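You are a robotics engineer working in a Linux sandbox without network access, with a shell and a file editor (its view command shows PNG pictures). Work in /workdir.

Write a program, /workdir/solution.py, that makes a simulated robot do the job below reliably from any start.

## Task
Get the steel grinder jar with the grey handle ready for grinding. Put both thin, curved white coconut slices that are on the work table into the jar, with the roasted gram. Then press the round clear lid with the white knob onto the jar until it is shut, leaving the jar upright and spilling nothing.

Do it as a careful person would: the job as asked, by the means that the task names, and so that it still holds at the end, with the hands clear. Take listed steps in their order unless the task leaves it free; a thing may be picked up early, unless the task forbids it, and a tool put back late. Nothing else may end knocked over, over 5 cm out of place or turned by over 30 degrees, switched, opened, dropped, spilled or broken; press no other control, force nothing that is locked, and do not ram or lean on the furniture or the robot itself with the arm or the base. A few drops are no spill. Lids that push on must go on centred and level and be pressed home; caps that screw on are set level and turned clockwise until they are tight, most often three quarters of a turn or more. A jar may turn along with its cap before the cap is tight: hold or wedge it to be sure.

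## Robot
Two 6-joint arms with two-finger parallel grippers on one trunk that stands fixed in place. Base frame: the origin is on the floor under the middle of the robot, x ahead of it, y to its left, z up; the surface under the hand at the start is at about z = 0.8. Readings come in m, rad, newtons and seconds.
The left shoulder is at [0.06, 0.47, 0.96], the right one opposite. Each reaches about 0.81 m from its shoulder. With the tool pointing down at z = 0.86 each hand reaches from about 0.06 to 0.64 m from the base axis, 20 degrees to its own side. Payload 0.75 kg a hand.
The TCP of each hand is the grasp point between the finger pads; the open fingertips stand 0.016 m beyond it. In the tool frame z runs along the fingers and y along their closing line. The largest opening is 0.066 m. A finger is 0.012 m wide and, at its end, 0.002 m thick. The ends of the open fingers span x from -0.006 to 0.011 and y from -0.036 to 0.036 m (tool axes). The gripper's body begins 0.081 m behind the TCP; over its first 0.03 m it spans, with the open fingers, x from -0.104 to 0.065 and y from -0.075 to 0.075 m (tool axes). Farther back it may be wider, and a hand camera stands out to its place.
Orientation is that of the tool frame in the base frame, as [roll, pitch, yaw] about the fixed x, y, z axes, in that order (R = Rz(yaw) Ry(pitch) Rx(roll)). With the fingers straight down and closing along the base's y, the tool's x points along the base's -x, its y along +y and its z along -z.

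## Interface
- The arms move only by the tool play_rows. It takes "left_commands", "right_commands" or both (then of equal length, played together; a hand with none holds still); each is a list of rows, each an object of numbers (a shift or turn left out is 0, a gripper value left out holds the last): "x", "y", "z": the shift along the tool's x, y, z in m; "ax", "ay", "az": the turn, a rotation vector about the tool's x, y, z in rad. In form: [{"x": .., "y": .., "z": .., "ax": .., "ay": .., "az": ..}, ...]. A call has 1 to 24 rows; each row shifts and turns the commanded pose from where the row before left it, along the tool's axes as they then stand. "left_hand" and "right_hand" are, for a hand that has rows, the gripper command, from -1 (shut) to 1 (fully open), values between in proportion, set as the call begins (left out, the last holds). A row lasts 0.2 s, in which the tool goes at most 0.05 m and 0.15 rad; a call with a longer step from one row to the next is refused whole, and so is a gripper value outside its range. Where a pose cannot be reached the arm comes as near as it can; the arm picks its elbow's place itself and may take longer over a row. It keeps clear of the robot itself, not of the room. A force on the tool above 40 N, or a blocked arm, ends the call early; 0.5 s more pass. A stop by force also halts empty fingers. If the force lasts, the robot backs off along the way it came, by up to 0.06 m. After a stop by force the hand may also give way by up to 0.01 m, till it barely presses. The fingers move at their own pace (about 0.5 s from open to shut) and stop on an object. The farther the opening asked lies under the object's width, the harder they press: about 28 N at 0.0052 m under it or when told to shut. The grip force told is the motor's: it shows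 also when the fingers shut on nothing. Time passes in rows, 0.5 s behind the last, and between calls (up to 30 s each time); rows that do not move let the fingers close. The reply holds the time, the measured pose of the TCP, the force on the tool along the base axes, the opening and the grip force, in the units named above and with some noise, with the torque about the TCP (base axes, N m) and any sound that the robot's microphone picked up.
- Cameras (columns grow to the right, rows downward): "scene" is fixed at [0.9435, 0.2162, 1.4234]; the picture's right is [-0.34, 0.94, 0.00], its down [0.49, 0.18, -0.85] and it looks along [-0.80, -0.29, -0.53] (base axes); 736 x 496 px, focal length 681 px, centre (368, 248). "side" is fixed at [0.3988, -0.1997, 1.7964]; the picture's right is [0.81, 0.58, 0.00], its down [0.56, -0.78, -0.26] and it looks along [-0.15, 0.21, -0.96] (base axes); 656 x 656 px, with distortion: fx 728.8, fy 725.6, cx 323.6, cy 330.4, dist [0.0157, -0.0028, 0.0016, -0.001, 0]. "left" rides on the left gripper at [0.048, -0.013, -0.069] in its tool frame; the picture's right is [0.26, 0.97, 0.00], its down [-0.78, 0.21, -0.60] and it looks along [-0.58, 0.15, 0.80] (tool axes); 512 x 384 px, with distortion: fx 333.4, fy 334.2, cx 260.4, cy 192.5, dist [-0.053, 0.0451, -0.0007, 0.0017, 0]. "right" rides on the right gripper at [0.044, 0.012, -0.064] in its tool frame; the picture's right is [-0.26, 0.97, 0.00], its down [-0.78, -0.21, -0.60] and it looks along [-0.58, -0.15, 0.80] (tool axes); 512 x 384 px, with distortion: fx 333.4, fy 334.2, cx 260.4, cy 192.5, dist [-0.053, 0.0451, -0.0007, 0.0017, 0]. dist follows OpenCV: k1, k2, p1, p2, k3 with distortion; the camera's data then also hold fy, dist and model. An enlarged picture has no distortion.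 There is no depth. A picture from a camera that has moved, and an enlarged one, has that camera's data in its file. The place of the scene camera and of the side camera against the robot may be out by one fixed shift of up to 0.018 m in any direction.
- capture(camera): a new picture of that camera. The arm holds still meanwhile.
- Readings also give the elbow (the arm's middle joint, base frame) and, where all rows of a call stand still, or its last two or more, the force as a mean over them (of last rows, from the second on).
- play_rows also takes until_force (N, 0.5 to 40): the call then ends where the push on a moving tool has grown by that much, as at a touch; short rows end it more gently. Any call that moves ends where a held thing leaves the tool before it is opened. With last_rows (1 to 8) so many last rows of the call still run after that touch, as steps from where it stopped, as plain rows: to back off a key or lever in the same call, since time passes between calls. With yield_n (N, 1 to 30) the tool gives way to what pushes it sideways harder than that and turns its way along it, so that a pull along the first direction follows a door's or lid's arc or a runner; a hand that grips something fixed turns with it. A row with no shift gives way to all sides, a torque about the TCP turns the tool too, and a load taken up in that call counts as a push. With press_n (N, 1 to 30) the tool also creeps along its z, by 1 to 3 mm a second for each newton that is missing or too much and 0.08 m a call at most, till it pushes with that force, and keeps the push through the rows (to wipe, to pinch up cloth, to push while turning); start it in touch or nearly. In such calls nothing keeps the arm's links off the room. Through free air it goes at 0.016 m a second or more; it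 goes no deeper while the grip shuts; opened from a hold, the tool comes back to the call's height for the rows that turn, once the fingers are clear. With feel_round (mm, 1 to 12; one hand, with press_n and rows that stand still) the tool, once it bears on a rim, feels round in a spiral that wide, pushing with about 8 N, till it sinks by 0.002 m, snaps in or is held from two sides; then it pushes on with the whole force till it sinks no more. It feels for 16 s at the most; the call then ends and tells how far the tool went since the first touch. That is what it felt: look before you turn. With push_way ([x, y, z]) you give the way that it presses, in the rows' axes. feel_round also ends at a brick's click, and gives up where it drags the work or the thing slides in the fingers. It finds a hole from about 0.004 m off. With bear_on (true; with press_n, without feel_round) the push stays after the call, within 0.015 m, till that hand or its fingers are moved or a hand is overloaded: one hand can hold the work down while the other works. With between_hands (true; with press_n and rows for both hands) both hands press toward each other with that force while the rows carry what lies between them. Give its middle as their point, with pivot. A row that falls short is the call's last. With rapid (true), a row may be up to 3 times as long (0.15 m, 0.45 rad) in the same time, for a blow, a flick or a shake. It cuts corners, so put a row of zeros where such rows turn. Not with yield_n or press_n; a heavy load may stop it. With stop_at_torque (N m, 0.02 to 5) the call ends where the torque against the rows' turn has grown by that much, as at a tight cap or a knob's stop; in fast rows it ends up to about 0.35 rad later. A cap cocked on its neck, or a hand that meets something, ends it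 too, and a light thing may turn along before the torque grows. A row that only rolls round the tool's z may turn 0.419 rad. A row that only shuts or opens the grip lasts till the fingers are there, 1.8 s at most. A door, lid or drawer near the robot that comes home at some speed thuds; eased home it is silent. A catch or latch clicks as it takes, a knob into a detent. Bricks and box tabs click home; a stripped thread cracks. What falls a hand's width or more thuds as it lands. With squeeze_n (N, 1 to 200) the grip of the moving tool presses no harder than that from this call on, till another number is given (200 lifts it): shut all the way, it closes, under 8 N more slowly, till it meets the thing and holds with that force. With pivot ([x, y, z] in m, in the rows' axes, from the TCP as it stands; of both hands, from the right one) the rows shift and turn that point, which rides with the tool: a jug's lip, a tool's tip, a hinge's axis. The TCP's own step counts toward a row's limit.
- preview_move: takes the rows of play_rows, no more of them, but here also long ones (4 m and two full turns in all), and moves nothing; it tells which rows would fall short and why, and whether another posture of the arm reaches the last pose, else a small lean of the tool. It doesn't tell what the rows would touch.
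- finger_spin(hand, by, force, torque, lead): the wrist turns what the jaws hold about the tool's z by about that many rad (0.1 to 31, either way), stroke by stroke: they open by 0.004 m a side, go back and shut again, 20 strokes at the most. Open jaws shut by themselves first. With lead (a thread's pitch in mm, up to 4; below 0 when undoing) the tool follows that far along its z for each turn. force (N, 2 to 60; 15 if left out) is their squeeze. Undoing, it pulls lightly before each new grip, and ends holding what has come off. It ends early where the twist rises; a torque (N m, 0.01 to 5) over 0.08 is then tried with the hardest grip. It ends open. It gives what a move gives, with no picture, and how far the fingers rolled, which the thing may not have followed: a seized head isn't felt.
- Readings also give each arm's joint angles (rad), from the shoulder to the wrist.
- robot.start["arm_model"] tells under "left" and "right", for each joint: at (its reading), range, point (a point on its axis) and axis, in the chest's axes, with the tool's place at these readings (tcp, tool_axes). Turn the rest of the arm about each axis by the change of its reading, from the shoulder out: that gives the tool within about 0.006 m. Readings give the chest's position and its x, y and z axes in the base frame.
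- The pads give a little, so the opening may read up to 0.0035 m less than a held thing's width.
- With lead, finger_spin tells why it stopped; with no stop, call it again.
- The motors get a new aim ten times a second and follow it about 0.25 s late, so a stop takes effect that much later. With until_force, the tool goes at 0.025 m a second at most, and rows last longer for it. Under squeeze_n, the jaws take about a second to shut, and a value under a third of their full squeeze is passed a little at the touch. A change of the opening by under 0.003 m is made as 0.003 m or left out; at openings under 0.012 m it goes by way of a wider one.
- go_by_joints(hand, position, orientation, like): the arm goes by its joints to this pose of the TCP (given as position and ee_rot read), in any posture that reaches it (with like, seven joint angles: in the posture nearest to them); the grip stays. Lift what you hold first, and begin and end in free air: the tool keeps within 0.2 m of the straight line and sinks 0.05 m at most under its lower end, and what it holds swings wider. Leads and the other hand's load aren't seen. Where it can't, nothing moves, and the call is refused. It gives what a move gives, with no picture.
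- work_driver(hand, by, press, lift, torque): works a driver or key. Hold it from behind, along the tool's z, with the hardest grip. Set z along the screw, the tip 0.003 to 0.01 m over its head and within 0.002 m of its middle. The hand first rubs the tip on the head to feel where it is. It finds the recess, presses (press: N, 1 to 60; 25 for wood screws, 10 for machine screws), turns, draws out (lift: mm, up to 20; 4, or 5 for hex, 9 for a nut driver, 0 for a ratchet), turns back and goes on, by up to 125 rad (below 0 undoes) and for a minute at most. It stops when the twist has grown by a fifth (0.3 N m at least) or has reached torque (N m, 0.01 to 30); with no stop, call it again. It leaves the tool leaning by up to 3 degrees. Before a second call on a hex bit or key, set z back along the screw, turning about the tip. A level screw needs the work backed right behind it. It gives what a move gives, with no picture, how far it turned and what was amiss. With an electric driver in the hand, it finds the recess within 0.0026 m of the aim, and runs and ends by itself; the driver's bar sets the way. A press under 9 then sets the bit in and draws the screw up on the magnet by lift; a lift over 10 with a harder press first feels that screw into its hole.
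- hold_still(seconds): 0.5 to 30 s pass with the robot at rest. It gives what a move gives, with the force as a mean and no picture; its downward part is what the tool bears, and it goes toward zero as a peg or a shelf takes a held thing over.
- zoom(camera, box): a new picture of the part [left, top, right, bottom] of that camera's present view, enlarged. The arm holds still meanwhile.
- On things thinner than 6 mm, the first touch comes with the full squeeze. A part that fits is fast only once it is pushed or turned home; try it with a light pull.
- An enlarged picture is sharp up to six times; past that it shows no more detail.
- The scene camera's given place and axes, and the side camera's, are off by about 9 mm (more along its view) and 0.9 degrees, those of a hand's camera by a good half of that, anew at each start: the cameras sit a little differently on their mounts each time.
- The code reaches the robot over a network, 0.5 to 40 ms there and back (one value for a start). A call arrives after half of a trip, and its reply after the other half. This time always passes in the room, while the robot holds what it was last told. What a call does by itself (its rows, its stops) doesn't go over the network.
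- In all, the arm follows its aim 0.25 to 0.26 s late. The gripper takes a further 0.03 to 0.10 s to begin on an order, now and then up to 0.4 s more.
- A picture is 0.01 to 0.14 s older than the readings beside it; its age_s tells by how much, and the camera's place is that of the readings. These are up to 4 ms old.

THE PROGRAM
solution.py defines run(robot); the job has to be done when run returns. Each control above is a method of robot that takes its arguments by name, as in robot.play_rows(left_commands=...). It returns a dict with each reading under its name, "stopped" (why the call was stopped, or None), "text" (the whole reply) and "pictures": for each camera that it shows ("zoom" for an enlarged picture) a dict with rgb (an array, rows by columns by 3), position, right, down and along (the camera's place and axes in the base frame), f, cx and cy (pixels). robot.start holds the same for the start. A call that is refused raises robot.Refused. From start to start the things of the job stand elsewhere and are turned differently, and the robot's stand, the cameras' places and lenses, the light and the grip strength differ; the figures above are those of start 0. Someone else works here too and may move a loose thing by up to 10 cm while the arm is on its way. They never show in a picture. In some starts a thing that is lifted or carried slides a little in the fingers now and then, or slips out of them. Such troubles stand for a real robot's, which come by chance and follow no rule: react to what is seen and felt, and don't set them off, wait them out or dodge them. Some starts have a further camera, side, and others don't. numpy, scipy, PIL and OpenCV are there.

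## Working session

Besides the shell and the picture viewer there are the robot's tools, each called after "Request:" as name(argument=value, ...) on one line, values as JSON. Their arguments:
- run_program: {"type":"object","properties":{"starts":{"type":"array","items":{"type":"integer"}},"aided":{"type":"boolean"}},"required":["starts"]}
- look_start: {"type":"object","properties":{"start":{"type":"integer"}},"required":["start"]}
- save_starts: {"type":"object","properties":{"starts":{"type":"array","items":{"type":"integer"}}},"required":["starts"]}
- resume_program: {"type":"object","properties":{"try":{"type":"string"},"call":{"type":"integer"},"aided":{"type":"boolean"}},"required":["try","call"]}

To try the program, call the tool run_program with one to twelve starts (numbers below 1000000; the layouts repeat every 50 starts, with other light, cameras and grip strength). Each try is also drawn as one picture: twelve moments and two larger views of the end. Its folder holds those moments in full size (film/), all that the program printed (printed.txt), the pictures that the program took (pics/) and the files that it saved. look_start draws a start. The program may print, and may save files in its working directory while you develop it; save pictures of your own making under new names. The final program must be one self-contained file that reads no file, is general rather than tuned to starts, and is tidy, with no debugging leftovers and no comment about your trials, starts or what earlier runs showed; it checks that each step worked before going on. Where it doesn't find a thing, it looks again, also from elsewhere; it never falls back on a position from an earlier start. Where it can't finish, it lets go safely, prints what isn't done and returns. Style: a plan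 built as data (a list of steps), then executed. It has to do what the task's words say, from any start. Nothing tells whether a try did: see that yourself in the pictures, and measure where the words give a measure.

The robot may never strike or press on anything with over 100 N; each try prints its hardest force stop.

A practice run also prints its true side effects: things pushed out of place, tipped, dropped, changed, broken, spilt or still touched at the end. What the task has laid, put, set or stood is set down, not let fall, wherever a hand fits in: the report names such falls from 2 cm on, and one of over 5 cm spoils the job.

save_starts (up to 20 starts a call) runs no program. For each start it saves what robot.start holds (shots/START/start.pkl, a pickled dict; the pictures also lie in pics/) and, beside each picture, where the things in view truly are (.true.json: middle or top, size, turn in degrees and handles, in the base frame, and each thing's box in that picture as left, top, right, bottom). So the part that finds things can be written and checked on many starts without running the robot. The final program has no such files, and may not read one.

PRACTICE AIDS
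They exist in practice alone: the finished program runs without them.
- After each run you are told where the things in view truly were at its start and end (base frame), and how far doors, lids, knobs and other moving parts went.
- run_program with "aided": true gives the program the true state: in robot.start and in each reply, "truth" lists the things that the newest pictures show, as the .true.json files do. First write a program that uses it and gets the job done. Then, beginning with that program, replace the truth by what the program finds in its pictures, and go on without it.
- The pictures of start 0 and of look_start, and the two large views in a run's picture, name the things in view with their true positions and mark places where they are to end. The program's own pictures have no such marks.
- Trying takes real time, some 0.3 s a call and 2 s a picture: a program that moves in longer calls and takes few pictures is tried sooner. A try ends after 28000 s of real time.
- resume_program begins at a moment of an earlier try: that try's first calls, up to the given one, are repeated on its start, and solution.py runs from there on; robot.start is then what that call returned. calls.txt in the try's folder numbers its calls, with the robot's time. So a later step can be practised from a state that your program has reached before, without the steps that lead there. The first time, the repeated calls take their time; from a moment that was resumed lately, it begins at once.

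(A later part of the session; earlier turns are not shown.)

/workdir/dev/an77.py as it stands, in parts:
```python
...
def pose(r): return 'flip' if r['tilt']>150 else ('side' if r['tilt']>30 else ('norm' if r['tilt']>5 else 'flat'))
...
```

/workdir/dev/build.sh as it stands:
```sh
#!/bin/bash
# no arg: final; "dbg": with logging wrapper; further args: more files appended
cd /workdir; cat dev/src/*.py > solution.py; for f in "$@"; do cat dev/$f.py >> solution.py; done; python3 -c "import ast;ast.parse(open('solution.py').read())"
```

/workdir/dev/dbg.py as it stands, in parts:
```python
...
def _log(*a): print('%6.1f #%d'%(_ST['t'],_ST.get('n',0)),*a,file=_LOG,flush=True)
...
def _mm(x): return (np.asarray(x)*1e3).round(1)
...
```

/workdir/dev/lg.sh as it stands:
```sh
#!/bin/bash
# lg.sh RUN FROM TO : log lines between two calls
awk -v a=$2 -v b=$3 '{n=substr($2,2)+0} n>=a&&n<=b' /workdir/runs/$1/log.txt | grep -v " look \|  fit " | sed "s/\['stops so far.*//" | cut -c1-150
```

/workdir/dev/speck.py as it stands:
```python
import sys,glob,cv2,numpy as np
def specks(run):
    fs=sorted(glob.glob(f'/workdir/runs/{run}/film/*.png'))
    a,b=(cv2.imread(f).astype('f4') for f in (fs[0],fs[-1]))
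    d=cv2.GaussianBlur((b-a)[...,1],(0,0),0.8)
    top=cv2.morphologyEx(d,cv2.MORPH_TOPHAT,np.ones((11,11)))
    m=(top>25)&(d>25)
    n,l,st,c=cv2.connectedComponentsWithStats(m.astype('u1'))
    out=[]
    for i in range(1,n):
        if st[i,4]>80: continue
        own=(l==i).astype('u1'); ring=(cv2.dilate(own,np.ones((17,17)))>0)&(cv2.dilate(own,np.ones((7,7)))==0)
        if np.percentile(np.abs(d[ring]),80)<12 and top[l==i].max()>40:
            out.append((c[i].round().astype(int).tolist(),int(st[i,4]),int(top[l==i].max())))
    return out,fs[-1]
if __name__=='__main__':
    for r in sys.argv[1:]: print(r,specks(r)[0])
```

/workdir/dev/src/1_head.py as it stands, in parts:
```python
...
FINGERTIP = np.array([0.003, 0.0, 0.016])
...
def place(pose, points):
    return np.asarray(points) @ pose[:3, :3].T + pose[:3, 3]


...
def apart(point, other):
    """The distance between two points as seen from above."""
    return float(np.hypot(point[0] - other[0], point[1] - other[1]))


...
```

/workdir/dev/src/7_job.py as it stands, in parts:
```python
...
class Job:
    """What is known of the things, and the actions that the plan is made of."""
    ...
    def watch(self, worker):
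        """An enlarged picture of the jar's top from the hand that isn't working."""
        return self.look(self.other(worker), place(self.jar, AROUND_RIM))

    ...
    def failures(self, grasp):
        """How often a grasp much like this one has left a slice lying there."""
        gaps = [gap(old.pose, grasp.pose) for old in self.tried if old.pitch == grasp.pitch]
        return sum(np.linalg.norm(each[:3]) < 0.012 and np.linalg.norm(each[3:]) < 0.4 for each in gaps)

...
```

```bash
cd /workdir && cat > dev/an78.py <<'E'
import json,glob,numpy as np,sys
E=[]
for f in sorted(glob.glob('runs/%s_start*/res.jsonl'%sys.argv[1])):
    for l in open(f):
        r=json.loads(l); S=r['steps']
        k=next((i for i in range(1,len(S)) if S[i]['z']<S[i-1]['z']-2.5),len(S))
        E.append([s['e'][2] for s in S[k-4:k+1]])
        print(f[9:17],r['arm'][0],'p%3d rad%4.0f st%.3f'%(r['pitch'],r['rad'],r['stretch']),' '.join('%4.1f'%s['e'][2] for s in S[:k]),'|',' '.join('%4.1f'%s['e'][2] for s in S[k:k+4]),'| xy',' '.join('%3.1f'%np.hypot(*s['e'][:2]) for s in S[k-3:k+4]),r.get('err',''))
E=np.array([e for e in E if len(e)==5]); print(E.mean(0).round(2),E.std(0).round(2),E.min(0),E.max(0))
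E
python3 dev/an78.py 078
```

```text
start0/r l p 10 rad 107 st0.509  1.5  0.3  0.6  0.0  0.3  1.0 -0.6  0.7  0.2 -0.4  0.8 |  1.3  3.2 -0.6  0.4 | xy 1.3 0.9 1.1 1.1 0.7 0.3 0.4 
start0/r r p  0 rad  44 st0.567  4.4  0.6  0.1 -0.8  0.2  0.4 -0.7 -0.0 -0.5 -0.5 |  0.8 -6.4 -0.1  6.6 | xy 0.4 0.6 0.6 0.5 1.2 0.6 0.8 
start0/r l p 20 rad 101 st0.523 -1.2 -0.5  1.0 -0.2  0.3  0.1  0.5 -0.0  0.3 -0.2 |  2.3 -1.9  0.5  4.6 | xy 0.7 0.3 0.1 0.2 1.1 0.4 1.3 
start0/r l p 10 rad 106 st0.511 -0.4  1.0  0.8 -0.1  0.9 -0.6  1.0 -0.6  0.5  0.1  0.1 |  1.3  0.8  2.2 -0.5 | xy 1.0 0.4 0.5 0.1 0.5 0.3 0.4 
start0/r l p 20 rad 101 st0.522  2.4  0.3  0.6  0.3  0.2 -0.1  0.4 -1.0  0.8  1.2 |  2.0 -1.7 -0.6  2.9 | xy 0.5 0.6 1.2 0.6 0.4 0.6 1.2 
start0/r r p 10 rad  47 st0.538  4.5 -0.3 -0.5 -0.2  0.8 -0.6  0.4 -0.6 -0.3  0.2 |  1.5 -1.4 -0.3 -0.3 | xy 0.7 0.4 0.1 1.4 1.8 0.7 0.6 
start0/r r p  0 rad  60 st0.565  1.1  4.9  0.4  0.1 -0.8 -0.1  0.7 -0.6 -0.3  0.1 |  0.4 -1.0 -1.3 -2.9 | xy 1.0 1.8 0.9 2.1 1.4 0.5 1.4 
start0/r l p 10 rad 107 st0.509  0.9  1.5  0.2  0.6  0.2  0.0 -0.0  0.2  0.3 -0.2  0.9 |  0.5  2.8  0.0  1.0 | xy 0.5 0.7 1.3 0.7 1.3 0.9 1.3 
start0/r r p 10 rad  31 st0.527  2.9  0.6 -0.6 -0.2 -0.2  0.3  0.4 -0.7  0.1 -0.3 |  1.3 -1.2 -0.3 -0.6 | xy 0.9 0.4 0.8 3.2 2.3 0.4 0.6 
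start0/r r p  0 rad  60 st0.568  0.0  5.5  0.5 -0.9  0.1  0.3 -0.5  0.1  0.3 -0.4 |  0.5  0.4 -0.2 -0.6 | xy 0.6 0.6 0.6 2.3 0.3 0.4 2.3 
start0/r r p  0 rad  60 st0.568  2.7  3.3  0.3 -0.4  0.5 -0.6  0.1 -0.4  0.4 -0.3 | -0.6 -1.8 -0.1  0.4 | xy 0.9 1.7 0.7 0.8 0.9 0.3 2.5 
start0/r r p  0 rad  60 st0.568 -0.8  7.2  0.1 -0.3  0.2  0.1 -0.4 -0.1  0.2 -0.6 | -0.3  1.3  0.6 -0.7 | xy 0.1 0.6 1.0 0.5 2.7 0.7 2.9 
start0/r l p 10 rad 107 st0.509  1.2  1.3  0.4  0.5 -0.3  0.6  0.5  0.0 -0.7  0.5  1.0 |  2.7  0.2  0.2  0.2 | xy 0.4 0.4 0.2 1.2 1.0 0.3 0.5 
start0/r r p 10 rad  47 st0.538  3.4 -0.0 -0.7 -0.1 -0.2  0.8 -0.8 -1.0  0.5  0.3 | -0.4  0.2 -0.2 -0.1 | xy 1.3 0.8 1.2 1.1 0.4 0.8 1.1 
start14/ r p 10 rad  10 st0.534  2.6 -0.3 -0.5 -0.2  0.4 -0.2 -0.1 -0.1  0.7 -0.5 |  1.5 -2.7  0.8 -0.8 | xy 0.2 1.0 1.3 2.0 0.4 1.6 0.6 
start14/ r p  0 rad  10 st0.569  2.7 -0.7  0.2  0.5 -1.2  1.0 -0.9 -0.4  0.8 -0.5 |  0.2 -1.0  1.8 -0.4 | xy 0.8 0.7 0.0 0.9 1.2 1.3 0.4 
start14/ r p 10 rad  10 st0.534  2.3  0.5 -0.2  0.1 -1.0 -1.1  0.2  0.6 -0.9 -0.7 |  1.7 -0.8 -0.1 -1.0 | xy 0.7 0.1 0.1 1.1 1.1 1.0 0.8 
start14/ r p  0 rad  10 st0.569  2.9 -0.8  1.1 -0.6 -0.4 -0.5  0.1 -1.5  0.5 -0.1 |  1.1 -0.7  1.7 -1.8 | xy 0.4 0.5 0.2 2.6 1.0 0.8 0.9 
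start14/ r p 10 rad  10 st0.534  2.5 -0.4 -0.5 -0.1  0.2  0.1 -1.1  0.8 -0.9  0.2 |  1.5 -1.2 -0.2 -0.6 | xy 0.4 0.5 0.8 3.2 2.8 0.8 0.4 
start14/ r p 10 rad  10 st0.534  1.9 -0.7 -0.3  0.1 -0.6 -0.4  0.6 -0.3 -0.2 -0.2 |  1.2 -1.3  0.4 -1.4 | xy 0.2 1.0 1.0 0.6 1.8 0.8 0.4 
start14/ r p  0 rad  10 st0.569  3.7  0.6 -0.4 -0.7 -0.6 -0.6  1.4  0.0 -0.2 -0.5 |  0.7 -2.1 -0.7 -1.1 | xy 1.0 0.5 0.5 0.7 2.7 2.3 1.3 
start14/ r p 10 rad  10 st0.534  0.8 -0.6  0.3  0.9 -0.4 -1.3 -0.0  0.4 -0.5 -0.4 |  0.6 -1.0  0.6 -0.3 | xy 0.3 0.5 0.6 1.5 2.0 0.4 0.7 
start14/ r p  0 rad  10 st0.569  3.3 -0.9  0.9 -0.3 -0.3 -0.2 -0.3  0.2 -0.6  0.1 | -0.0  0.4 -1.6  0.7 | xy 0.2 0.3 1.2 1.9 1.5 0.2 0.8 
start14/ r p  0 rad  10 st0.569  3.2 -0.5  0.6 -0.6 -0.9  0.4  0.2 -0.7 -0.1 -0.6 |  0.3 -0.0 -0.8  1.6 | xy 0.5 0.6 0.7 0.3 2.5 1.3 1.6 
start14/ l p 20 rad  28 st0.541  2.7 -0.5 -0.2 -0.1  0.5 -0.4 -0.0 -0.3 -0.2 -0.5 |  2.4 -0.3 -1.8  0.0 | xy 0.3 0.7 0.3 1.9 0.6 1.5 0.5 
start14/ r p 10 rad  10 st0.535  0.6  0.7 -1.0  0.4 -1.0  0.5  0.1 -0.2 -0.1 -0.0 |  0.2  0.1 -0.6 -0.1 | xy 0.1 0.6 0.4 1.1 1.4 1.5 2.0 
start14/ r p 10 rad   7 st0.534  1.9  0.1  0.4  0.1 -1.0  0.3 -0.5 -0.7  0.6 -1.1 |  2.8 -2.2  0.6 -0.8 | xy 0.7 0.8 0.4 2.1 2.4 0.5 1.0 
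start14/ r p 10 rad  10 st0.534  2.6 -0.7  0.2 -0.9  0.2  0.3 -0.8  0.1  0.1 -0.3 |  0.6 -0.4 -0.8 -0.3 | xy 0.4 0.6 0.4 3.1 4.4 1.7 0.5 
start14/ l p 20 rad  28 st0.540  2.7 -1.2 -0.9  0.6  0.3 -0.4 -0.8  1.4 -0.5 -0.0 |  0.8 -1.0 -1.5  0.4 | xy 0.7 0.3 0.4 1.0 0.9 2.0 0.4 
start14/ r p 10 rad  10 st0.535  3.2 -0.4 -0.4  0.4 -0.3 -0.3 -0.9 -0.1 -0.6  0.8 |  0.9 -1.5  0.6  0.0 | xy 0.3 0.4 0.5 1.5 1.2 0.8 0.9 
start14/ l p 20 rad  28 st0.541  3.0 -0.7 -0.6  0.8 -1.0 -0.0  0.9 -1.4  0.3 -0.0 |  1.3 -0.5 -1.1 -0.6 | xy 0.6 0.8 0.3 2.8 1.5 2.3 0.5 
start23/ r p 20 rad  73 st0.556  0.2  1.6  1.3  3.6  0.6 -1.5 -1.4  1.3  1.0  1.0 -2.3 |  2.4  0.3 -2.7  0.6 | xy 0.4 1.2 0.6 0.5 1.4 1.1 1.4 
start23/ r p 20 rad  73 st0.556 -0.1  1.3  2.6  4.3 -0.9  0.2  0.2  0.8 -1.3  0.3 -0.3 |  2.0 -1.3 -0.2 -0.2 | xy 1.2 0.4 0.4 1.5 0.8 1.2 0.9 
start23/ l p  0 rad 123 st0.478  2.3  0.9  0.1 -0.5  0.4 -0.1  0.3  0.6  1.3 -1.0 |  0.1  0.3  0.6  0.8 | xy 1.0 0.9 0.7 0.6 0.7 0.6 0.6 
start23/ r p 20 rad  63 st0.557  7.1 -0.2 -0.0  0.0  0.4 -1.0  0.6  1.0 -0.4 -1.0 -0.9 |  3.0 -0.3 -1.9  0.6 | xy 2.0 0.3 0.9 2.1 1.1 1.4 0.9 
start23/ r p 20 rad  63 st0.555  0.2  7.1 -0.7  0.1  0.2 -0.0 -1.1  0.1 -0.1  0.7  0.2 |  1.1  0.3  0.7 -2.6 | xy 0.0 0.9 0.2 1.1 1.1 0.9 1.6 
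start23/ l p 10 rad 134 st0.461  3.0  0.1 -0.7  1.1  0.0  0.1  0.7 -0.6  0.7 -0.1 |  0.6  0.5  0.1  1.7 | xy 0.4 1.1 1.3 0.4 0.4 1.0 2.1 
start23/ l p  0 rad 123 st0.480  2.2  0.3  1.2  0.4 -0.2 -0.1 -0.2  1.0  0.3  0.3 |  0.6 -1.6  1.1 -0.2 | xy 0.7 0.7 1.5 0.4 1.0 1.0 0.6 
start23/ r p 20 rad  73 st0.556  5.4  1.5  1.7 -1.0 -0.7  1.0 -0.7  0.1 -0.3  0.2  0.1 |  1.6 -2.6  1.1 -1.4 | xy 2.6 0.8 0.8 2.3 0.9 0.5 2.1 
start23/ l p-10 rad 134 st0.456  2.7  1.2 -0.4 -0.3  0.6 -0.1  1.3 -0.5  0.0  1.3 | -0.7 -2.2  1.1  1.9 | xy 0.6 1.1 0.7 1.3 3.8 1.3 0.8 
start23/ l p-10 rad 134 st0.456  3.7  0.8 -0.7  0.4  0.2  0.2  1.0 -0.6 -0.2  1.2 | -0.7 -0.1 -0.2  1.1 | xy 2.0 0.8 0.9 0.8 2.7 0.4 3.3 
start23/ l p  0 rad 123 st0.480  2.9  0.3  0.8 -0.0 -0.1  0.6 -0.3  0.5 -0.0  0.8 |  0.4 -0.3  0.0  1.2 | xy 1.1 0.6 0.5 1.3 0.4 0.7 0.9 
start23/ l p  0 rad 123 st0.479 -0.3  0.5 -0.0  0.7  1.3 -0.3 -0.3 -0.0  0.4 -0.0 |  0.7 -0.6 -0.0  0.7 | xy 0.5 0.9 1.6 1.1 0.9 1.0 1.6 
start23/ l p-10 rad 134 st0.455  3.2  0.5  0.8  0.7 -1.0  0.6  1.3 -0.2 -0.4  1.7 | -0.7 -1.2  0.0  2.1 | xy 1.0 1.1 0.6 0.5 2.5 0.2 4.9 
start23/ l p 10 rad 134 st0.460  3.3 -0.1  0.7  0.7  0.5  0.8 -0.3 -0.5  0.2  0.2 |  0.8  1.3  0.3 -1.4 | xy 0.8 0.4 0.8 0.4 0.4 0.9 0.8 
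start23/ l p 10 rad 134 st0.459  3.0  0.6  0.6 -0.4  0.1  0.2  0.7  0.2  1.2  0.7 | -0.6  1.9 -0.4  2.4 | xy 1.3 0.6 0.1 0.2 1.0 1.1 1.0 
start29/ l p  0 rad  36 st0.448 -0.6 -0.6  0.8 -0.4 -0.9  0.7  0.2 -0.0 -0.8  0.7 |  1.0 -2.5  0.4  1.0 | xy 1.9 0.4 1.1 1.3 1.0 0.2 0.6 
start29/ r p 20 rad  45 st0.566  3.8  0.1 -1.1  0.4  0.2 -0.8 -0.5  1.0  0.4 -1.1  0.6 |  2.3 -2.5  0.3 -0.3 | xy 1.3 1.2 0.5 2.6 1.3 1.0 1.7 
start29/ l p  0 rad  36 st0.453  0.2 -0.7  0.6  0.1  0.3 -0.9 -1.1  0.6  0.0 -0.3 |  1.1 -0.7 -0.7 -0.8 | xy 0.8 0.9 0.7 1.4 0.5 0.4 0.5 
start29/ r p 20 rad  28 st0.551  1.1  0.9  0.8 -0.3 -0.2 -0.3 -0.2  0.8  0.1  0.0 -0.2 |  1.0 -1.5 -0.8  0.9 | xy 0.7 1.3 1.2 1.3 2.1 1.8 0.8 
start29/ l p  0 rad  36 st0.453 -1.8  0.4 -0.0 -0.8  0.8  0.5 -0.5 -0.6 -0.8 -0.4 |  0.7 -0.5  1.4  0.0 | xy 1.0 1.3 1.3 1.1 1.5 1.8 0.8 
start29/ r p 20 rad  28 st0.551 -0.0  0.7 -0.2 -0.0  0.7 -0.2  0.5 -0.3 -0.7 -0.2  0.7 | -0.5  0.4 -0.0 -0.2 | xy 0.1 1.2 1.2 0.9 3.0 2.1 1.8 
start29/ r p 20 rad  45 st0.564  2.9 -0.0  0.1 -0.2 -0.6  1.4 -0.5  0.9 -0.3 -0.1 |  0.4 -0.4  0.1  1.1 | xy 0.8 1.8 0.4 1.0 0.9 1.8 0.5 
start29/ l p  0 rad  36 st0.453 -1.9 -0.1  1.0 -1.8  0.5 -0.5  0.1 -0.2  0.5 -0.6 | -0.0 -0.7  0.5 -0.1 | xy 1.9 1.8 0.2 0.1 0.7 2.2 1.8 
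start29/ r p 20 rad  45 st0.566  3.4 -1.1 -1.2  1.0 -0.8 -0.4  0.2 -0.0  0.5  0.4  0.2 | -0.1 -1.2  1.4 -1.0 | xy 0.3 1.1 2.2 2.2 0.6 0.8 1.6 
start29/ l p  0 rad  35 st0.458  1.0 -1.2  0.7  0.6 -0.6 -1.3  0.0 -0.2 -0.2 -0.7 -1.4 |  0.6  0.3  1.3 -0.1 | xy 1.3 1.8 1.8 0.5 0.5 0.4 0.8 
start29/ l p 20 rad 176 st0.437  0.5  0.8  0.5  1.0  0.2 -0.2  1.1  0.5  0.1  0.0 |  2.7 -2.3  0.5  0.8 | xy 0.8 0.7 1.5 2.0 0.6 1.5 0.7 
start29/ r p 20 rad  45 st0.565  2.7  0.2  0.2 -0.0  0.5 -0.2 -0.3 -0.7  0.3 -0.1 |  0.1  1.5 -1.8  1.1 | xy 0.2 1.4 0.5 1.8 1.3 1.4 2.3 
start29/ l p  0 rad  36 st0.453 -0.1 -0.9  1.4  0.2 -1.7  0.6  0.4 -1.3  0.7 -0.6 |  0.5  0.2 -0.7  0.2 | xy 0.4 1.2 0.7 0.4 1.2 2.2 1.6 
start29/ l p  0 rad  36 st0.452  0.1 -1.4  0.6 -1.0  0.4 -0.1 -1.3 -0.8  0.4  1.1 |  0.6 -0.6  0.0 -0.5 | xy 2.4 0.9 1.1 1.5 1.9 1.7 1.4 
[ 0.09 -0.15  0.05 -0.01  0.87] [0.67 0.62 0.55 0.7  0.94] [-1.3 -1.5 -1.1 -2.3 -0.7] [1.4 1.4 1.3 1.7 3. ]
```

```bash
cd /workdir
cat > dev/e28.py <<'E'

_ls=Job.lay_slice
def _lay(job,arm,*a):
    cl=Job.check_load
    def spy(arm):
        job.watch(arm); tip=place(arm.pose,FINGERTIP)
        c=min((v for k,v in _ST['last'].items() if k.startswith('coconut')),key=lambda v:np.linalg.norm(v[0]-tip))
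        _log('ATRIM w',arm.opening,'tip z',_mm(tip[2]),'centre',_mm(c[0][2]),'r',_mm(apart(c[0],job.jar[:3,3])),'tilt',c[1],'pitch',round(-np.degrees(np.arcsin(arm.pose[2,0]))),'view',len(_V)-1)
        cl(arm)
    job.check_load=spy
    try: return _ls(job,arm,*a)
    finally: del job.check_load
Job.lay_slice=_lay
_KEEP=False
E
dev/build.sh dbg e28; cat dev/sm.sh
```

```text
#!/bin/bash
for r in "$@"; do echo "== $r $(python3 /workdir/dev/speck.py $r | cut -d' ' -f2- | sed 's/(\[[^]]*\], [0-9]*, [2-7][0-9]),\? \?//g')"; grep "shut on\|!!\|pick\|pushed\|set down\|seated\|pressed\|WRONG\|survey\|bring\|jar False\|touched\|carried\|laid" /workdir/runs/$r/log.txt | python3 -c "
import sys,re
out=[]
for l in sys.stdin:
    p=l.split(); n=p[1]; k=p[2]; r=' '.join(p[3:])
    if k=='survey': out.append('S%d'%r.count('(['))
    elif k=='pick': out.append('| pick '+('none' if r=='none' else p[6][0]+re.search(r'pitch (\S+)',r).group(1)+' c'+p[-1]))
    elif k=='touched': out.append('fz'+p[-1])
    elif k=='shut': out.append('w%.1f g%s'%(float(p[4])*1e3,p[5]))
    elif k=='carried': out.append('carried p%s r%s'%re.search(r'pitch (\S+) roll (\S+)',r).groups())
    elif k=='laid': out.append('laid z'+re.search(r'(\S+) ?\]',r).group(1))
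    elif k=='pressed': out.append('pressed '+p[3]+' '+p[-1])
    elif k=='!!': out.append(n+' !!'+r[:70])
    else: out.append(k+' '+r[:30])
print(' '.join(out))"; done
```

Request:
run_program(starts=[30,43,44,37,21,26,2,24], aided=true)

```text
start 30: the program ran to its end; ended at 1418 s after 708 calls; force stops 0; side effects: none; picture: runs/079_start30/film.png
truly, at the start (base frame, m): coconut slice middle [0.382, -0.146, 0.803], turned 43.0 degrees; grinder jar middle [0.374, -0.02, 0.856], turned 164.0 degrees; coconut slice middle [0.243, -0.227, 0.803], turned 16.0 degrees; lid latch middle [0.444, -0.041, 0.904], slid to 0.0 (shut 0.0, open 0.009); jar spindle middle [0.352, -0.014, 0.831], turned to -0.0 degrees (shut 0.0, open 360.0); grinder jar lid middle [0.39, 0.15, 0.823], turned -90.0 degrees
truly, at the end (base frame, m): coconut slice middle [0.34, -0.027, 0.858], turned -2.0 degrees; grinder jar middle [0.374, -0.02, 0.856], turned 163.0 degrees; coconut slice middle [0.342, -0.007, 0.86], turned 67.0 degrees; dough ball middle [0.549, -0.536, 0.816]; dough ball middle [0.555, -0.46, 0.816]; small steel plate middle [0.575, -0.5, 0.809], turned -90.0 degrees; dough ball middle [0.614, -0.501, 0.817]
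truly, parts that move: lid latch slides from 0 (shut) to 9 (open) mm: 0 at the start, 0 to 0 on the way, 0 at the end; jar spindle turns from 0 (shut) to 360 (open) degrees: -0 at the start, -0 to -0 on the way, 0 at the end
put the second slice into the jar: the right arm was stopped in row 24 (right hand): the held thing left the tool; the commanded pose is now the measured one
put the second slice into the jar: the fingers do not close on the slice
put the second slice into the jar: the right arm was stopped in row 4 (right hand): the held thing left the tool; the commanded pose is now the measured one
put the second slice into the jar: the right arm was stopped in row 24 (right hand): the held thing left the tool; the commanded pose is now the measured one
Done: both slices are in the jar and its lid is shut.

start 43: the program ran to its end; ended at 906 s after 450 calls; force stops 0; side effects: none; picture: runs/079_start43/film.png
truly, at the start (base frame, m): coconut slice middle [0.473, -0.123, 0.803], turned -121.0 degrees; grinder jar middle [0.31, 0.051, 0.856], turned 80.0 degrees; coconut slice middle [0.385, -0.079, 0.803], turned 22.0 degrees; lid latch middle [0.296, -0.021, 0.904], slid to 0.0 (shut 0.0, open 0.009); jar spindle middle [0.314, 0.073, 0.831], turned to -0.0 degrees (shut 0.0, open 360.0); grinder jar lid middle [0.39, 0.3, 0.823], turned -90.0 degrees
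truly, at the end (base frame, m): coconut slice middle [0.322, 0.091, 0.858], turned 153.0 degrees; grinder jar middle [0.31, 0.051, 0.856], turned 80.0 degrees; coconut slice middle [0.321, 0.102, 0.856], turned 161.0 degrees; dough ball middle [0.549, -0.386, 0.816]; dough ball middle [0.555, -0.31, 0.816]; small steel plate middle [0.575, -0.35, 0.809], turned -90.0 degrees
truly, parts that move: lid latch slides from 0 (shut) to 9 (open) mm: 0 at the start, 0 to 0 on the way, 0 at the end; jar spindle turns from 0 (shut) to 360 (open) degrees: -0 at the start, -0 to -0 on the way, -0 at the end
put the first slice into the jar: the right arm was stopped in row 11 (right hand): the held thing left the tool; the commanded pose is now the measured one
put the first slice into the jar: the right arm was stopped in row 5 (right hand): the held thing left the tool; the commanded pose is now the measured one
Done: both slices are in the jar and its lid is shut.

start 44: the program ran to its end; ended at 551 s after 301 calls; force stops 0; side effects: none; picture: runs/079_start44/film.png
truly, at the start (base frame, m): coconut slice middle [0.51, -0.113, 0.803], turned -133.0 degrees; grinder jar middle [0.334, -0.027, 0.856], turned -94.0 degrees; coconut slice middle [0.279, -0.186, 0.803], turned -60.0 degrees; lid latch middle [0.34, 0.045, 0.904], slid to 0.0 (shut 0.0, open 0.009); jar spindle middle [0.332, -0.05, 0.831], turned to -0.0 degrees (shut 0.0, open 360.0); grinder jar lid middle [0.39, 0.15, 0.823], turned -90.0 degrees; tablespoon middle [0.621, -0.195, 0.809], turned -101.0 degrees
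truly, at the end (base frame, m): coconut slice middle [0.341, -0.057, 0.862], turned 7.0 degrees; grinder jar middle [0.333, -0.026, 0.856], turned -94.0 degrees; coconut slice middle [0.344, -0.072, 0.859], turned 178.0 degrees; dough ball middle [0.549, -0.536, 0.816]; dough ball middle [0.555, -0.46, 0.816]; small steel plate middle [0.575, -0.5, 0.809], turned -90.0 degrees; dough ball middle [0.614, -0.501, 0.817]
truly, parts that move: lid latch slides from 0 (shut) to 9 (open) mm: 0 at the start, 0 to 0 on the way, 0 at the end; jar spindle turns from 0 (shut) to 360 (open) degrees: -0 at the start, -0 to -0 on the way, 0 at the end; pulse button slides from 0 (shut) to 4 (open) mm: -0 at the start, -0 to -0 on the way, -0 at the end
put the second slice into the jar: the right arm was stopped in row 5 (right hand): the held thing left the tool; the commanded pose is now the measured one
Done: both slices are in the jar and its lid is shut.

start 37: the program ran to its end; ended at 972 s after 485 calls; force stops 0; side effects: none; picture: runs/079_start37/film.png
truly, at the start (base frame, m): coconut slice middle [0.514, 0.012, 0.803], turned -73.0 degrees; grinder jar middle [0.356, 0.002, 0.856], turned 81.0 degrees; coconut slice middle [0.377, -0.17, 0.803], turned -130.0 degrees; lid latch middle [0.344, -0.07, 0.904], slid to 0.0 (shut 0.0, open 0.009); jar spindle middle [0.359, 0.025, 0.831], turned to -0.0 degrees (shut 0.0, open 360.0); grinder jar lid middle [0.44, 0.2, 0.823], turned -90.0 degrees
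truly, at the end (base frame, m): coconut slice middle [0.375, 0.028, 0.86], turned 100.0 degrees; grinder jar middle [0.356, 0.004, 0.856], turned 82.0 degrees; coconut slice middle [0.374, 0.038, 0.858], turned -19.0 degrees; dough ball middle [0.599, -0.487, 0.816]; dough ball middle [0.605, -0.41, 0.816]; small steel plate middle [0.625, -0.45, 0.809], turned -90.0 degrees
truly, parts that move: lid latch slides from 0 (shut) to 9 (open) mm: 0 at the start, 0 to 0 on the way, 0 at the end; jar spindle turns from 0 (shut) to 360 (open) degrees: -0 at the start, -0 to -0 on the way, -0 at the end; pulse button slides from 0 (shut) to 4 (open) mm: -0 at the start, -0 to -0 on the way, -0 at the end; speed dial turns from 0 (shut) to 135 (open) degrees: 0 at the start, 0 to 0 on the way, 0 at the end
Done: both slices are in the jar and its lid is shut.

start 21: the program ran to its end; ended at 549 s after 293 calls; force stops 0; side effects: coconut slice was let fall 2 cm into its place; picture: runs/079_start21/film.png
truly, at the start (base frame, m): coconut slice middle [0.413, -0.071, 0.803], turned 100.0 degrees; grinder jar middle [0.434, 0.107, 0.856], turned 179.0 degrees; coconut slice middle [0.316, -0.138, 0.803], turned -31.0 degrees; grinder jar lid middle [0.39, 0.25, 0.823], turned -90.0 degrees; lid latch middle [0.507, 0.105, 0.904], slid to 0.0 (shut 0.0, open 0.009); jar spindle middle [0.411, 0.108, 0.831], turned to -0.0 degrees (shut 0.0, open 360.0); tablespoon middle [0.621, -0.095, 0.809], turned -101.0 degrees
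truly, at the end (base frame, m): coconut slice middle [0.433, 0.119, 0.859], turned -82.0 degrees; grinder jar middle [0.432, 0.111, 0.856], turned 178.0 degrees; coconut slice middle [0.387, 0.103, 0.86], turned 85.0 degrees; dough ball middle [0.549, -0.436, 0.816]; dough ball middle [0.555, -0.36, 0.816]; small steel plate middle [0.575, -0.4, 0.809], turned -90.0 degrees; dough ball middle [0.614, -0.401, 0.817]
truly, parts that move: lid latch slides from 0 (shut) to 9 (open) mm: 0 at the start, 0 to 0 on the way, 0 at the end; jar spindle turns from 0 (shut) to 360 (open) degrees: -0 at the start, -0 to -0 on the way, 0 at the end
Done: both slices are in the jar and its lid is shut.

start 26: the program ran to its end; ended at 652 s after 332 calls; force stops 0; side effects: coconut slice was let fall 2 cm into its place; picture: runs/079_start26/film.png
truly, at the start (base frame, m): coconut slice middle [0.407, -0.014, 0.803], turned -98.0 degrees; grinder jar middle [0.333, 0.1, 0.856], turned 180.0 degrees; coconut slice middle [0.386, -0.162, 0.803], turned -33.0 degrees; lid latch middle [0.406, 0.099, 0.904], slid to 0.0 (shut 0.0, open 0.009); jar spindle middle [0.31, 0.1, 0.831], turned to -0.0 degrees (shut 0.0, open 360.0); grinder jar lid middle [0.39, 0.25, 0.823], turned -90.0 degrees; tablespoon middle [0.621, -0.095, 0.809], turned -101.0 degrees
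truly, at the end (base frame, m): coconut slice middle [0.325, 0.106, 0.862], turned -11.0 degrees; grinder jar middle [0.333, 0.1, 0.856], turned 180.0 degrees; coconut slice middle [0.322, 0.109, 0.86], turned -10.0 degrees; dough ball middle [0.549, -0.436, 0.816]; dough ball middle [0.555, -0.36, 0.816]; steel bowl middle [0.565, 0.6, 0.828], turned -90.0 degrees; small steel plate middle [0.575, -0.4, 0.809], turned -90.0 degrees; dough ball middle [0.614, -0.401, 0.817]; grinder jar lid middle [0.31, 0.101, 0.922], turned -105.0 degrees; kitchen scale tare button middle [0.517, 0.755, 0.819], slid to -0.0 (shut 0.0, open 0.002)
truly, parts that move: lid latch slides from 0 (shut) to 9 (open) mm: 0 at the start, 0 to 0 on the way, 0 at the end; jar spindle turns from 0 (shut) to 360 (open) degrees: -0 at the start, -0 to -0 on the way, -0 at the end; kitchen scale tare button slides from 0 (shut) to 2 (open) mm: -0 at the start, -0 to -0 on the way, -0 at the end; pulse button slides from 0 (shut) to 4 (open) mm: -0 at the start, -0 to -0 on the way, -0 at the end
put the first slice into the jar: the right arm was stopped in row 5 (right hand): the held thing left the tool; the commanded pose is now the measured one
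put the second slice into the jar: the right arm was stopped in row 5 (right hand): the held thing left the tool; the commanded pose is now the measured one
Done: both slices are in the jar and its lid is shut.

start 2: the program ran to its end; ended at 613 s after 347 calls; force stops 0; side effects: none; picture: runs/079_start2/film.png
truly, at the start (base frame, m): coconut slice middle [0.428, -0.155, 0.803], turned -58.0 degrees; grinder jar middle [0.387, 0.001, 0.856], turned 178.0 degrees; coconut slice middle [0.305, -0.11, 0.803], turned -114.0 degrees; lid latch middle [0.46, -0.002, 0.904], slid to 0.0 (shut 0.0, open 0.009); jar spindle middle [0.364, 0.002, 0.831], turned to -0.0 degrees (shut 0.0, open 360.0); grinder jar lid middle [0.39, 0.15, 0.823], turned -90.0 degrees
truly, at the end (base frame, m): coconut slice middle [0.37, 0.021, 0.857], turned -52.0 degrees; grinder jar middle [0.383, 0.0, 0.856], turned 178.0 degrees; coconut slice middle [0.366, -0.004, 0.862], turned -133.0 degrees; dough ball middle [0.549, -0.536, 0.816]; dough ball middle [0.555, -0.46, 0.816]; small steel plate middle [0.575, -0.5, 0.809], turned -90.0 degrees
truly, parts that move: lid latch slides from 0 (shut) to 9 (open) mm: 0 at the start, 0 to 0 on the way, 0 at the end; jar spindle turns from 0 (shut) to 360 (open) degrees: -0 at the start, -0 to -0 on the way, -0 at the end
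Done: both slices are in the jar and its lid is shut.

start 24: the program ran to its end; ended at 542 s after 305 calls; force stops 0; side effects: none; picture: runs/079_start24/film.png
truly, at the start (base frame, m): coconut slice middle [0.49, -0.144, 0.803], turned -47.0 degrees; grinder jar middle [0.296, -0.022, 0.856], turned -88.0 degrees; coconut slice middle [0.27, -0.151, 0.803], turned -134.0 degrees; lid latch middle [0.294, 0.051, 0.904], slid to 0.0 (shut 0.0, open 0.009); jar spindle middle [0.297, -0.045, 0.831], turned to -0.0 degrees (shut 0.0, open 360.0); grinder jar lid middle [0.39, 0.15, 0.823], turned -90.0 degrees; tablespoon middle [0.621, -0.195, 0.809], turned -101.0 degrees
truly, at the end (base frame, m): coconut slice middle [0.305, -0.059, 0.859], turned 36.0 degrees; grinder jar middle [0.296, -0.023, 0.856], turned -88.0 degrees; coconut slice middle [0.314, -0.068, 0.858], turned -165.0 degrees; dough ball middle [0.549, -0.536, 0.816]; kitchen scale tare button middle [0.517, 0.655, 0.819], slid to -0.0 (shut 0.0, open 0.002); dough ball middle [0.555, -0.46, 0.816]; steel bowl middle [0.565, 0.5, 0.828], turned -90.0 degrees; small steel plate middle [0.575, -0.5, 0.809], turned -90.0 degrees; dough ball middle [0.614, -0.501, 0.817]
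truly, parts that move: lid latch slides from 0 (shut) to 9 (open) mm: 0 at the start, 0 to 0 on the way, 0 at the end; jar spindle turns from 0 (shut) to 360 (open) degrees: -0 at the start, -0 to -0 on the way, 0 at the end; kitchen scale tare button slides from 0 (shut) to 2 (open) mm: -0 at the start, -0 to -0 on the way, -0 at the end; speed dial turns from 0 (shut) to 135 (open) degrees: 0 at the start, 0 to 0 on the way, 0 at the end
Done: both slices are in the jar and its lid is shut.
```

```bash
cd /workdir && dev/sm.sh 079_start30 079_start43 079_start44 079_start37 079_start21 079_start26 079_start2 079_start24; grep -H ATRIM runs/079*/log.txt | cut -c6-
```

```text
== 079_start30 []
S2 | pick r0 c2.6 fz3.28 w7.7 g6.3 carried p0 r0 laid z83. | pick r0 c4.8 fz6.56 fz5.87 w42.0 g7.1 #139 !!carry the right arm was stopped in row 24 (right hand): the held thing S1 | pick r0 c0.1 fz5.03 fz3.3 fz5.92 fz4.64 #255 !!pinch the fingers do not close on the slice S1 | pick r0 c2.6 fz5.52 w42.5 g7.6 carried p0 r0 #350 !!lay_slice the right arm was stopped in row 4 (right hand): the held th S1 | pick none fz3.7 pushed  S1 | pick r0 c0.9 fz4.69 w41.7 g7.3 #530 !!carry the right arm was stopped in row 24 (right hand): the held thing S1 | pick r0 c0.8 fz4.55 w42.3 g6.0 carried p0 r0 laid z83. | pick l-10 c0.5 bring 0.3s True seated True pressed True 0.4]
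== 079_start43 []
S2 | pick r0 c1.5 fz3.19 w42.0 g5.8 #66 !!carry the right arm was stopped in row 11 (right hand): the held thing S2 | pick none fz5.19 pushed  S2 | pick r0 c0.2 fz4.63 w40.3 g7.2 #216 !!lift the right arm was stopped in row 5 (right hand): the held thing l S2 | pick r0 c3.3 fz5.09 w42.3 g5.1 carried p20 r0 laid z87.8 | pick r0 c0.4 fz4.16 fz3.99 w7.8 g8.1 carried p0 r20 laid z85.8 | pick l0 c0.0 bring 0.3s True seated True pressed True -1.9]
== 079_start44 []
S2 | pick r0 c1.8 fz3.38 w42.1 g6.2 carried p0 r0 laid z83. | pick r0 c1.5 fz3.26 fz4.6 w7.0 g6.9 #129 !!lift the right arm was stopped in row 5 (right hand): the held thing l S1 | pick r0 c1.2 fz4.46 w6.0 g8.9 carried p0 r0 laid z83. | pick l-20 c1.3 bring 0.3s True seated True pressed True ]
== 079_start37 [([227, 50], 19, 90), ([226, 323], 58, 91), ([476, 330], 22, 136)]
S2 | pick none fz4.96 pushed  S2 | pick r0 c2.5 fz4.5 w42.2 g6.2 carried p20 r0 laid z86.8 | pick none fz3.19 pushed  S1 | pick none fz3.12 pushed  S1 | pick r0 c0.4 fz4.18 w5.9 g6.9 carried p19 r-20 laid z85.8 | pick l0 c0.0 bring 0.3s True seated True pressed True -0.2]
== 079_start21 []
S2 | pick r0 c2.1 fz3.12 w42.2 g6.0 carried p0 r0 set down S2 | pick l0 c0.0 fz5.04 w41.8 g7.2 carried p0 r0 laid z83. | pick r0 c0.7 fz4.58 w8.2 g5.9 carried p19 r20 laid z92.5 | pick l0 c0.0 bring 0.4s True seated True pressed True -8.1]
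== 079_start26 []
S2 | pick r0 c2.0 fz3.61 w40.1 g6.0 #62 !!lift the right arm was stopped in row 5 (right hand): the held thing l S2 | pick r0 c5.0 fz5.66 w41.8 g6.3 carried p20 r0 laid z86.8 | pick r0 c1.1 fz3.81 w7.8 g9.0 carried p9 r20 #215 !!lay_slice the right arm was stopped in row 5 (right hand): the held th in jar: seen 1 true 2 WRONG S0 | pick l0 c0.0 bring 0.3s True seated True pressed True 2.1]
== 079_start2 []
S2 | pick r0 c0.3 fz5.63 w8.1 g6.4 carried p0 r0 laid z84.7 | pick none fz4.71 pushed  S1 | pick r0 c2.9 fz5.66 w42.6 g6.4 carried p0 r0 laid z83. | pick l-10 c0.5 bring 0.4s True seated False bring 0.4s True seated True pressed True -11.3]
== 079_start24 []
S2 | pick none fz6.36 pushed  S2 | pick r0 c0.3 fz3.97 w42.1 g6.9 carried p0 r0 laid z83. | pick r0 c0.1 fz4.33 w7.0 g16.9 carried p0 r0 laid z83. | pick l-10 c0.6 bring 0.3s True seated True pressed True ]
079_start2/log.txt: 171.1 #80 ATRIM w 0.0081 tip z 914.1 centre 919.0 r 48.0 tilt 32 pitch 0 view 18
079_start2/log.txt: 463.6 #235 ATRIM w 0.0423 tip z 905.4 centre 910.0 r 54.2 tilt 7 pitch 0 view 49
079_start21/log.txt: 337.3 #155 ATRIM w 0.0418 tip z 906.6 centre 911.0 r 44.9 tilt 5 pitch 0 view 35
079_start21/log.txt: 436.7 #218 ATRIM w 0.0082 tip z 923.9 centre 927.0 r 45.2 tilt 57 pitch 19 view 46
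079_start24/log.txt: 332.9 #159 ATRIM w 0.0417 tip z 906.9 centre 911.0 r 50.4 tilt 7 pitch 0 view 34
079_start24/log.txt: 419.6 #219 ATRIM w 0.007 tip z 914.2 centre 920.0 r 45.9 tilt 10 pitch 0 view 45
079_start26/log.txt: 316.9 #145 ATRIM w 0.0415 tip z 907.4 centre 912.0 r 36.8 tilt 15 pitch 20 view 34
079_start26/log.txt: 427.4 #211 ATRIM w 0.0054 tip z 916.2 centre 922.0 r 42.8 tilt 51 pitch 9 view 45
079_start30/log.txt: 172.7 #81 ATRIM w 0.0076 tip z 912.9 centre 919.0 r 30.7 tilt 12 pitch 0 view 18
079_start30/log.txt:1303.5 #626 ATRIM w 0.0421 tip z 906.5 centre 909.0 r 48.3 tilt 172 pitch 0 view 131
079_start37/log.txt: 353.4 #166 ATRIM w 0.0418 tip z 908.3 centre 914.0 r 40.4 tilt 13 pitch 20 view 34
079_start37/log.txt: 846.3 #402 ATRIM w 0.0059 tip z 923.6 centre 929.0 r 48.9 tilt 19 pitch 19 view 85
079_start43/log.txt: 670.9 #300 ATRIM w 0.0423 tip z 912.0 centre 917.0 r 40.6 tilt 27 pitch 20 view 66
079_start43/log.txt: 785.9 #371 ATRIM w 0.0078 tip z 917.6 centre 921.0 r 40.5 tilt 54 pitch 0 view 77
079_start44/log.txt: 168.4 #79 ATRIM w 0.0421 tip z 906.4 centre 911.0 r 49.8 tilt 7 pitch 0 view 18
079_start44/log.txt: 439.9 #223 ATRIM w 0.0061 tip z 913.8 centre 920.0 r 42.8 tilt 16 pitch 0 view 49
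```

```bash
cd /workdir && dev/lg.sh 079_start26 208 220 | cut -c1-200; echo; dev/lg.sh 079_start30 342 354 | cut -c1-200; echo;  dev/lg.sh 079_start30 225 256 | cut -c1-160
```

```text
 424.8 #208      r [323.4  22.7 934. ] F [ -8.6 -17.8  -2.3] w 0.0054 g 7.3  
 424.8 #208       truth coconut slice0.052 [0.325 0.032 0.924] 51 -3.0
 426.1 #209      r [321.6  33.2 932.7] F [ -8.2 -18.   -1.4] w 0.0054 g 8.1  
 426.1 #209       truth coconut slice0.052 [0.323 0.042 0.923] 51 -3.0
 427.4 #210      r [316.6  43.9 931.5] F [ -8.4 -18.1  -2. ] w 0.0054 g 7.8  
 427.4 #210       truth coconut slice0.052 [0.318 0.053 0.922] 51 -3.0
 427.4 #211 ATRIM w 0.0054 tip z 916.2 centre 922.0 r 42.8 tilt 51 pitch 9 view 45
 428.6 #212      r [314.7  53.9 930.6] F [ -8.6 -18.1  -2.9] w 0.0054 g 8.2  
 428.6 #212       truth coconut slice0.052 [0.316 0.062 0.921] 51 -3.0
 429.9 #213      r [314.9  59.1 917.1] F [0.8 3.  5.9] w 0.0054 g 7.6  
 429.9 #213       truth coconut slice0.052 [0.316 0.068 0.907] 52 -3.0
 429.9 #213       truth coconut slice0.043 [0.322 0.109 0.86 ] 21 -6.0
 431.4 #214      r [310.5  73.5 906.8] F [ -9.3 -20.8  -1.8] w 0.0054 g 7.3  
 431.4 #214       truth coconut slice0.052 [0.312 0.082 0.897] 51 -7.0
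 433.6 #215      r [310.7  93.7 901.9] F [ -6.3 -12.2  -3.8] w 0.0 g 25.3 stopped in row 5 (right hand): the held thing left the tool; the commanded p
 433.6 #215       truth coconut slice0.052 [0.325 0.105 0.863] 110 -9.0
 433.6 #215       truth coconut slice0.043 [0.322 0.109 0.86 ] 20 -8.0
 433.6 #215 !! lay_slice the right arm was stopped in row 5 (right hand): the held thing left the tool; the commanded pose is now the measured one
 435.1 #216      l [ 241.9  322.5 1123.6] F [ 0.77 -0.45  0.04] w 0.066 g 0.1  
 435.1 #216       truth coconut slice0.052 [0.325 0.105 0.863] 109 -10.0
 436.6 #217      r [310.8  93.9 902.4] F [-4.63 -9.42 -2.2 ] w 0.0 g 26.0  
 438.3 #218      r [310.8  93.9 902.5] F [-4.66 -9.65 -2.07] w 0.018 g 0.2  
 440.2 #219      r [309.9  92.4 925.3] F [ 1.1  0.9 -7.5] w 0.018 g 0.1  
 440.2 #219       truth coconut slice0.052 [0.325 0.105 0.863] 108 -10.0
 442.2 #220      r [ 305.3   83.5 1003.6] F [ 0.4  1.3 -8.2] w 0.018 g 0.1  

 676.3 #342      r [ 350.3 -152.6  935.1] F [-12.8 -13.8  -4.2] w 0.042 g 6.8  
 676.3 #342       truth coconut slice0.043 [ 0.351 -0.155  0.923] 8 -162.0
 677.7 #343      r [ 351.6 -140.2  930.9] F [-12.1 -14.1  -3.3] w 0.042 g 6.6  
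 677.7 #343       truth coconut slice0.043 [ 0.352 -0.143  0.919] 8 -162.0
 678.8 #344      r [ 350.7 -130.4  930.4] F [-13.8 -13.7  -3.8] w 0.042 g 6.4  
 678.8 #344       truth coconut slice0.043 [ 0.352 -0.133  0.919] 8 -162.0
 680.2 #345      r [ 351.7 -118.8  928.2] F [-12.7 -15.5  -4.3] w 0.042 g 6.7  
 680.2 #345       truth coconut slice0.043 [ 0.353 -0.121  0.917] 8 -163.0
 681.3 #346      r [ 350.2 -108.   927.4] F [-12.5 -16.7  -2.7] w 0.042 g 6.4  
 681.3 #346       truth coconut slice0.043 [ 0.351 -0.111  0.916] 7 -163.0
 682.5 #347      r [352.5 -95.  925.1] F [-13.1 -17.8  -2.7] w 0.042 g 6.9  
 682.5 #347       truth coconut slice0.043 [ 0.353 -0.098  0.913] 8 -162.0
 683.6 #348      r [350.4 -85.9 926.4] F [-13.2 -16.7  -3.9] w 0.042 g 6.0  
 683.6 #348       truth coconut slice0.043 [ 0.351 -0.089  0.915] 8 -162.0
 685.0 #349      r [350.4 -75.  923.6] F [-14.2 -17.7  -4.8] w 0.042 g 6.5  
 685.0 #349       truth coconut slice0.043 [ 0.352 -0.078  0.912] 8 -163.0
 686.8 #350      r [349.9 -61.9 922.3] F [-7.1 -9.8 -4.3] w 0.0312 g 0.0 stopped in row 4 (right hand): the held thing left the tool; the commanded po
 686.8 #350       truth coconut slice0.043 [ 0.407 -0.101  0.801] 172 -166.0
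 686.8 #350 !! lay_slice the right arm was stopped in row 4 (right hand): the held thing left the tool; the commanded pose is now the measured one
 688.4 #351      l [ 348.9  215.7 1122.2] F [-0.11 -0.77 -0.1 ] w 0.066 g 0.0  
 689.9 #352      r [350.1 -61.7 922. ] F [4.59 6.07 2.25] w 0.0312 g 0.1  
 691.6 #353      r [350.2 -61.6 921.8] F [4.96 6.61 2.64] w 0.0432 g 0.0  
 693.2 #354      r [349.  -63.7 937. ] F [ -1.9  -0.8 -10.4] w 0.0432 g 0.0  
 693.2 #354       truth coconut slice0.052 [ 0.345 -0.027  0.858] 25 7.0

 441.1 #225      r [ 284.6 -203.1  815.7] F [-0.29 -0.56 -4.02] w 0.0655 g 0.1  
 442.6 #226      r [ 286.7 -201.3  815.9] F [1.63 1.33 1.87] w 0.0656 g 0.5  
 444.2 #227      r [ 286.7 -201.2  815.9] F [1.39 0.25 7.64] w 0.0659 g 1.4  
 445.7 #228      r [ 286.7 -201.2  815.9] F [ 0.21 -0.95  3.3 ] w 0.0658 g 0.7  
 445.7 #228 touched [3.6 3.3 1.9] 3.3
 447.1 #229      r [ 281.3 -204.7  824.7] F [  3.6   2.9 -10.4] w 0.0655 g 0.1  
 447.1 #229       truth coconut slice0.052 [ 0.347 -0.026  0.858] 25 13.0
 448.4 #230      r [ 282.7 -204.7  822.1] F [-8.5 -8.6  4.4] w 0.0655 g 0.0  
 449.4 #231      r [ 283.3 -205.2  819.2] F [-10.   -8.9   4.1] w 0.0655 g 0.0  
 450.3 #232      r [ 285.2 -203.3  817.2] F [-0.8 -0.6  6.4] w 0.0655 g 0.0  
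 450.3 #232       truth coconut slice0.052 [ 0.346 -0.026  0.858] 25 13.0
 451.3 #233      r [ 285.1 -203.5  815.1] F [ 3.3  3.1 10.1] w 0.0655 g 0.0  
 452.2 #234      r [ 284.2 -204.4  815.2] F [ 0.9 -1.8  5.9] w 0.0657 g 0.2  
 453.2 #235      r [ 284.  -204.3  815.2] F [ 5.1  1.5 15. ] w 0.0658 g 0.8  
 454.2 #236      r [ 284.  -204.1  815.1] F [ 7.7  4.7 20.6] w 0.066 g 1.7  
 454.2 #236 lowered [ 0.8  0.3  1.1  1.2 -3.4  6.6]
 455.3 #237      r [ 283.8 -204.1  815.3] F [-7.4 -6.2 -2.7] w 0.0656 g 0.8  
 456.8 #238      r [ 284.5 -204.3  815.5] F [-7.09 -6.75 -1.34] w 0.0655 g 0.0  
 456.8 #238       truth coconut slice0.052 [ 0.346 -0.026  0.858] 26 13.0
 458.4 #239      r [ 285.5 -203.5  815.3] F [-5.38 -5.96 10.27] w 0.066 g 1.8  
 458.4 #239       truth coconut slice0.052 [ 0.346 -0.026  0.858] 25 13.0
 459.9 #240      r [ 285.6 -203.4  815.3] F [-0.18 -2.02  8.42] w 0.066 g 1.7  
 461.5 #241      r [ 285.4 -203.6  815.4] F [-3.12 -4.65 -2.09] w 0.0655 g 0.1  
 461.5 #241       truth coconut slice0.052 [ 0.346 -0.026  0.858] 26 13.0
 463.0 #242      r [ 286.2 -202.3  815.5] F [-1.44 -2.13  5.92] w 0.0657 g 0.7  
 463.0 #242 touched [3.  2.1 1.5] 5.92
 464.4 #243      r [ 281.8 -206.9  820.4] F [ -1.5  -0.6 -11.1] w 0.0655 g 0.0  
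 465.7 #244      r [ 284.7 -201.8  818.3] F [-5.  -3.4  3.8] w 0.0655 g 0.1  
 466.9 #245      r [ 283.9 -205.4  816.3] F [-3.  -3.3  3.4] w 0.0655 g 0.1  
 467.8 #246      r [ 284.3 -203.9  815.2] F [ 5.8  5.8 15.2] w 0.0659 g 1.2  
 468.8 #247      r [ 284.7 -204.   815.2] F [ 6.   4.9 15. ] w 0.0657 g 0.9  
 469.7 #248      r [ 284.6 -204.1  815.2] F [ 8.5  4.9 14.1] w 0.0656 g 0.0  
 470.7 #249      r [ 284.2 -204.1  815.3] F [12.3  8.2 15.6] w 0.0657 g 0.7  
 470.7 #249 lowered [ 1.   0.3  1.3  4.  -5.3  9.6]
 472.1 #250      r [ 284.  -203.7  815.5] F [-0.9  0.5 -4.1] w 0.0658 g 0.9  
 473.6 #251      r [ 284.2 -203.5  815.7] F [ 0.08  1.05 -5.31] w 0.0655 g 0.1  
 475.1 #252      r [ 285.4 -201.7  815.9] F [-1.42 -1.05  0.4 ] w 0.0655 g 0.1  
 476.7 #253      r [ 286.3 -200.9  815.7] F [-2.48 -1.97 11.16] w 0.066 g 1.4  
 478.2 #254      r [ 286.3 -200.9  815.8] F [-4.06 -3.47  4.64] w 0.0659 g 1.3  
 478.2 #254 touched [3.2 3.5 1.8] 4.64
 479.6 #255      r [ 282.1 -206.6  823.6] F [ -1.3  -2.4 -11.4] w 0.0655 g 0.1  
 479.6 #255 !! pinch the fingers do not close on the slice
 481.1 #256      l [ 347.5  215.2 1120.5] F [-0.89  0.33 -0.04] w 0.066 g 0.0  
```

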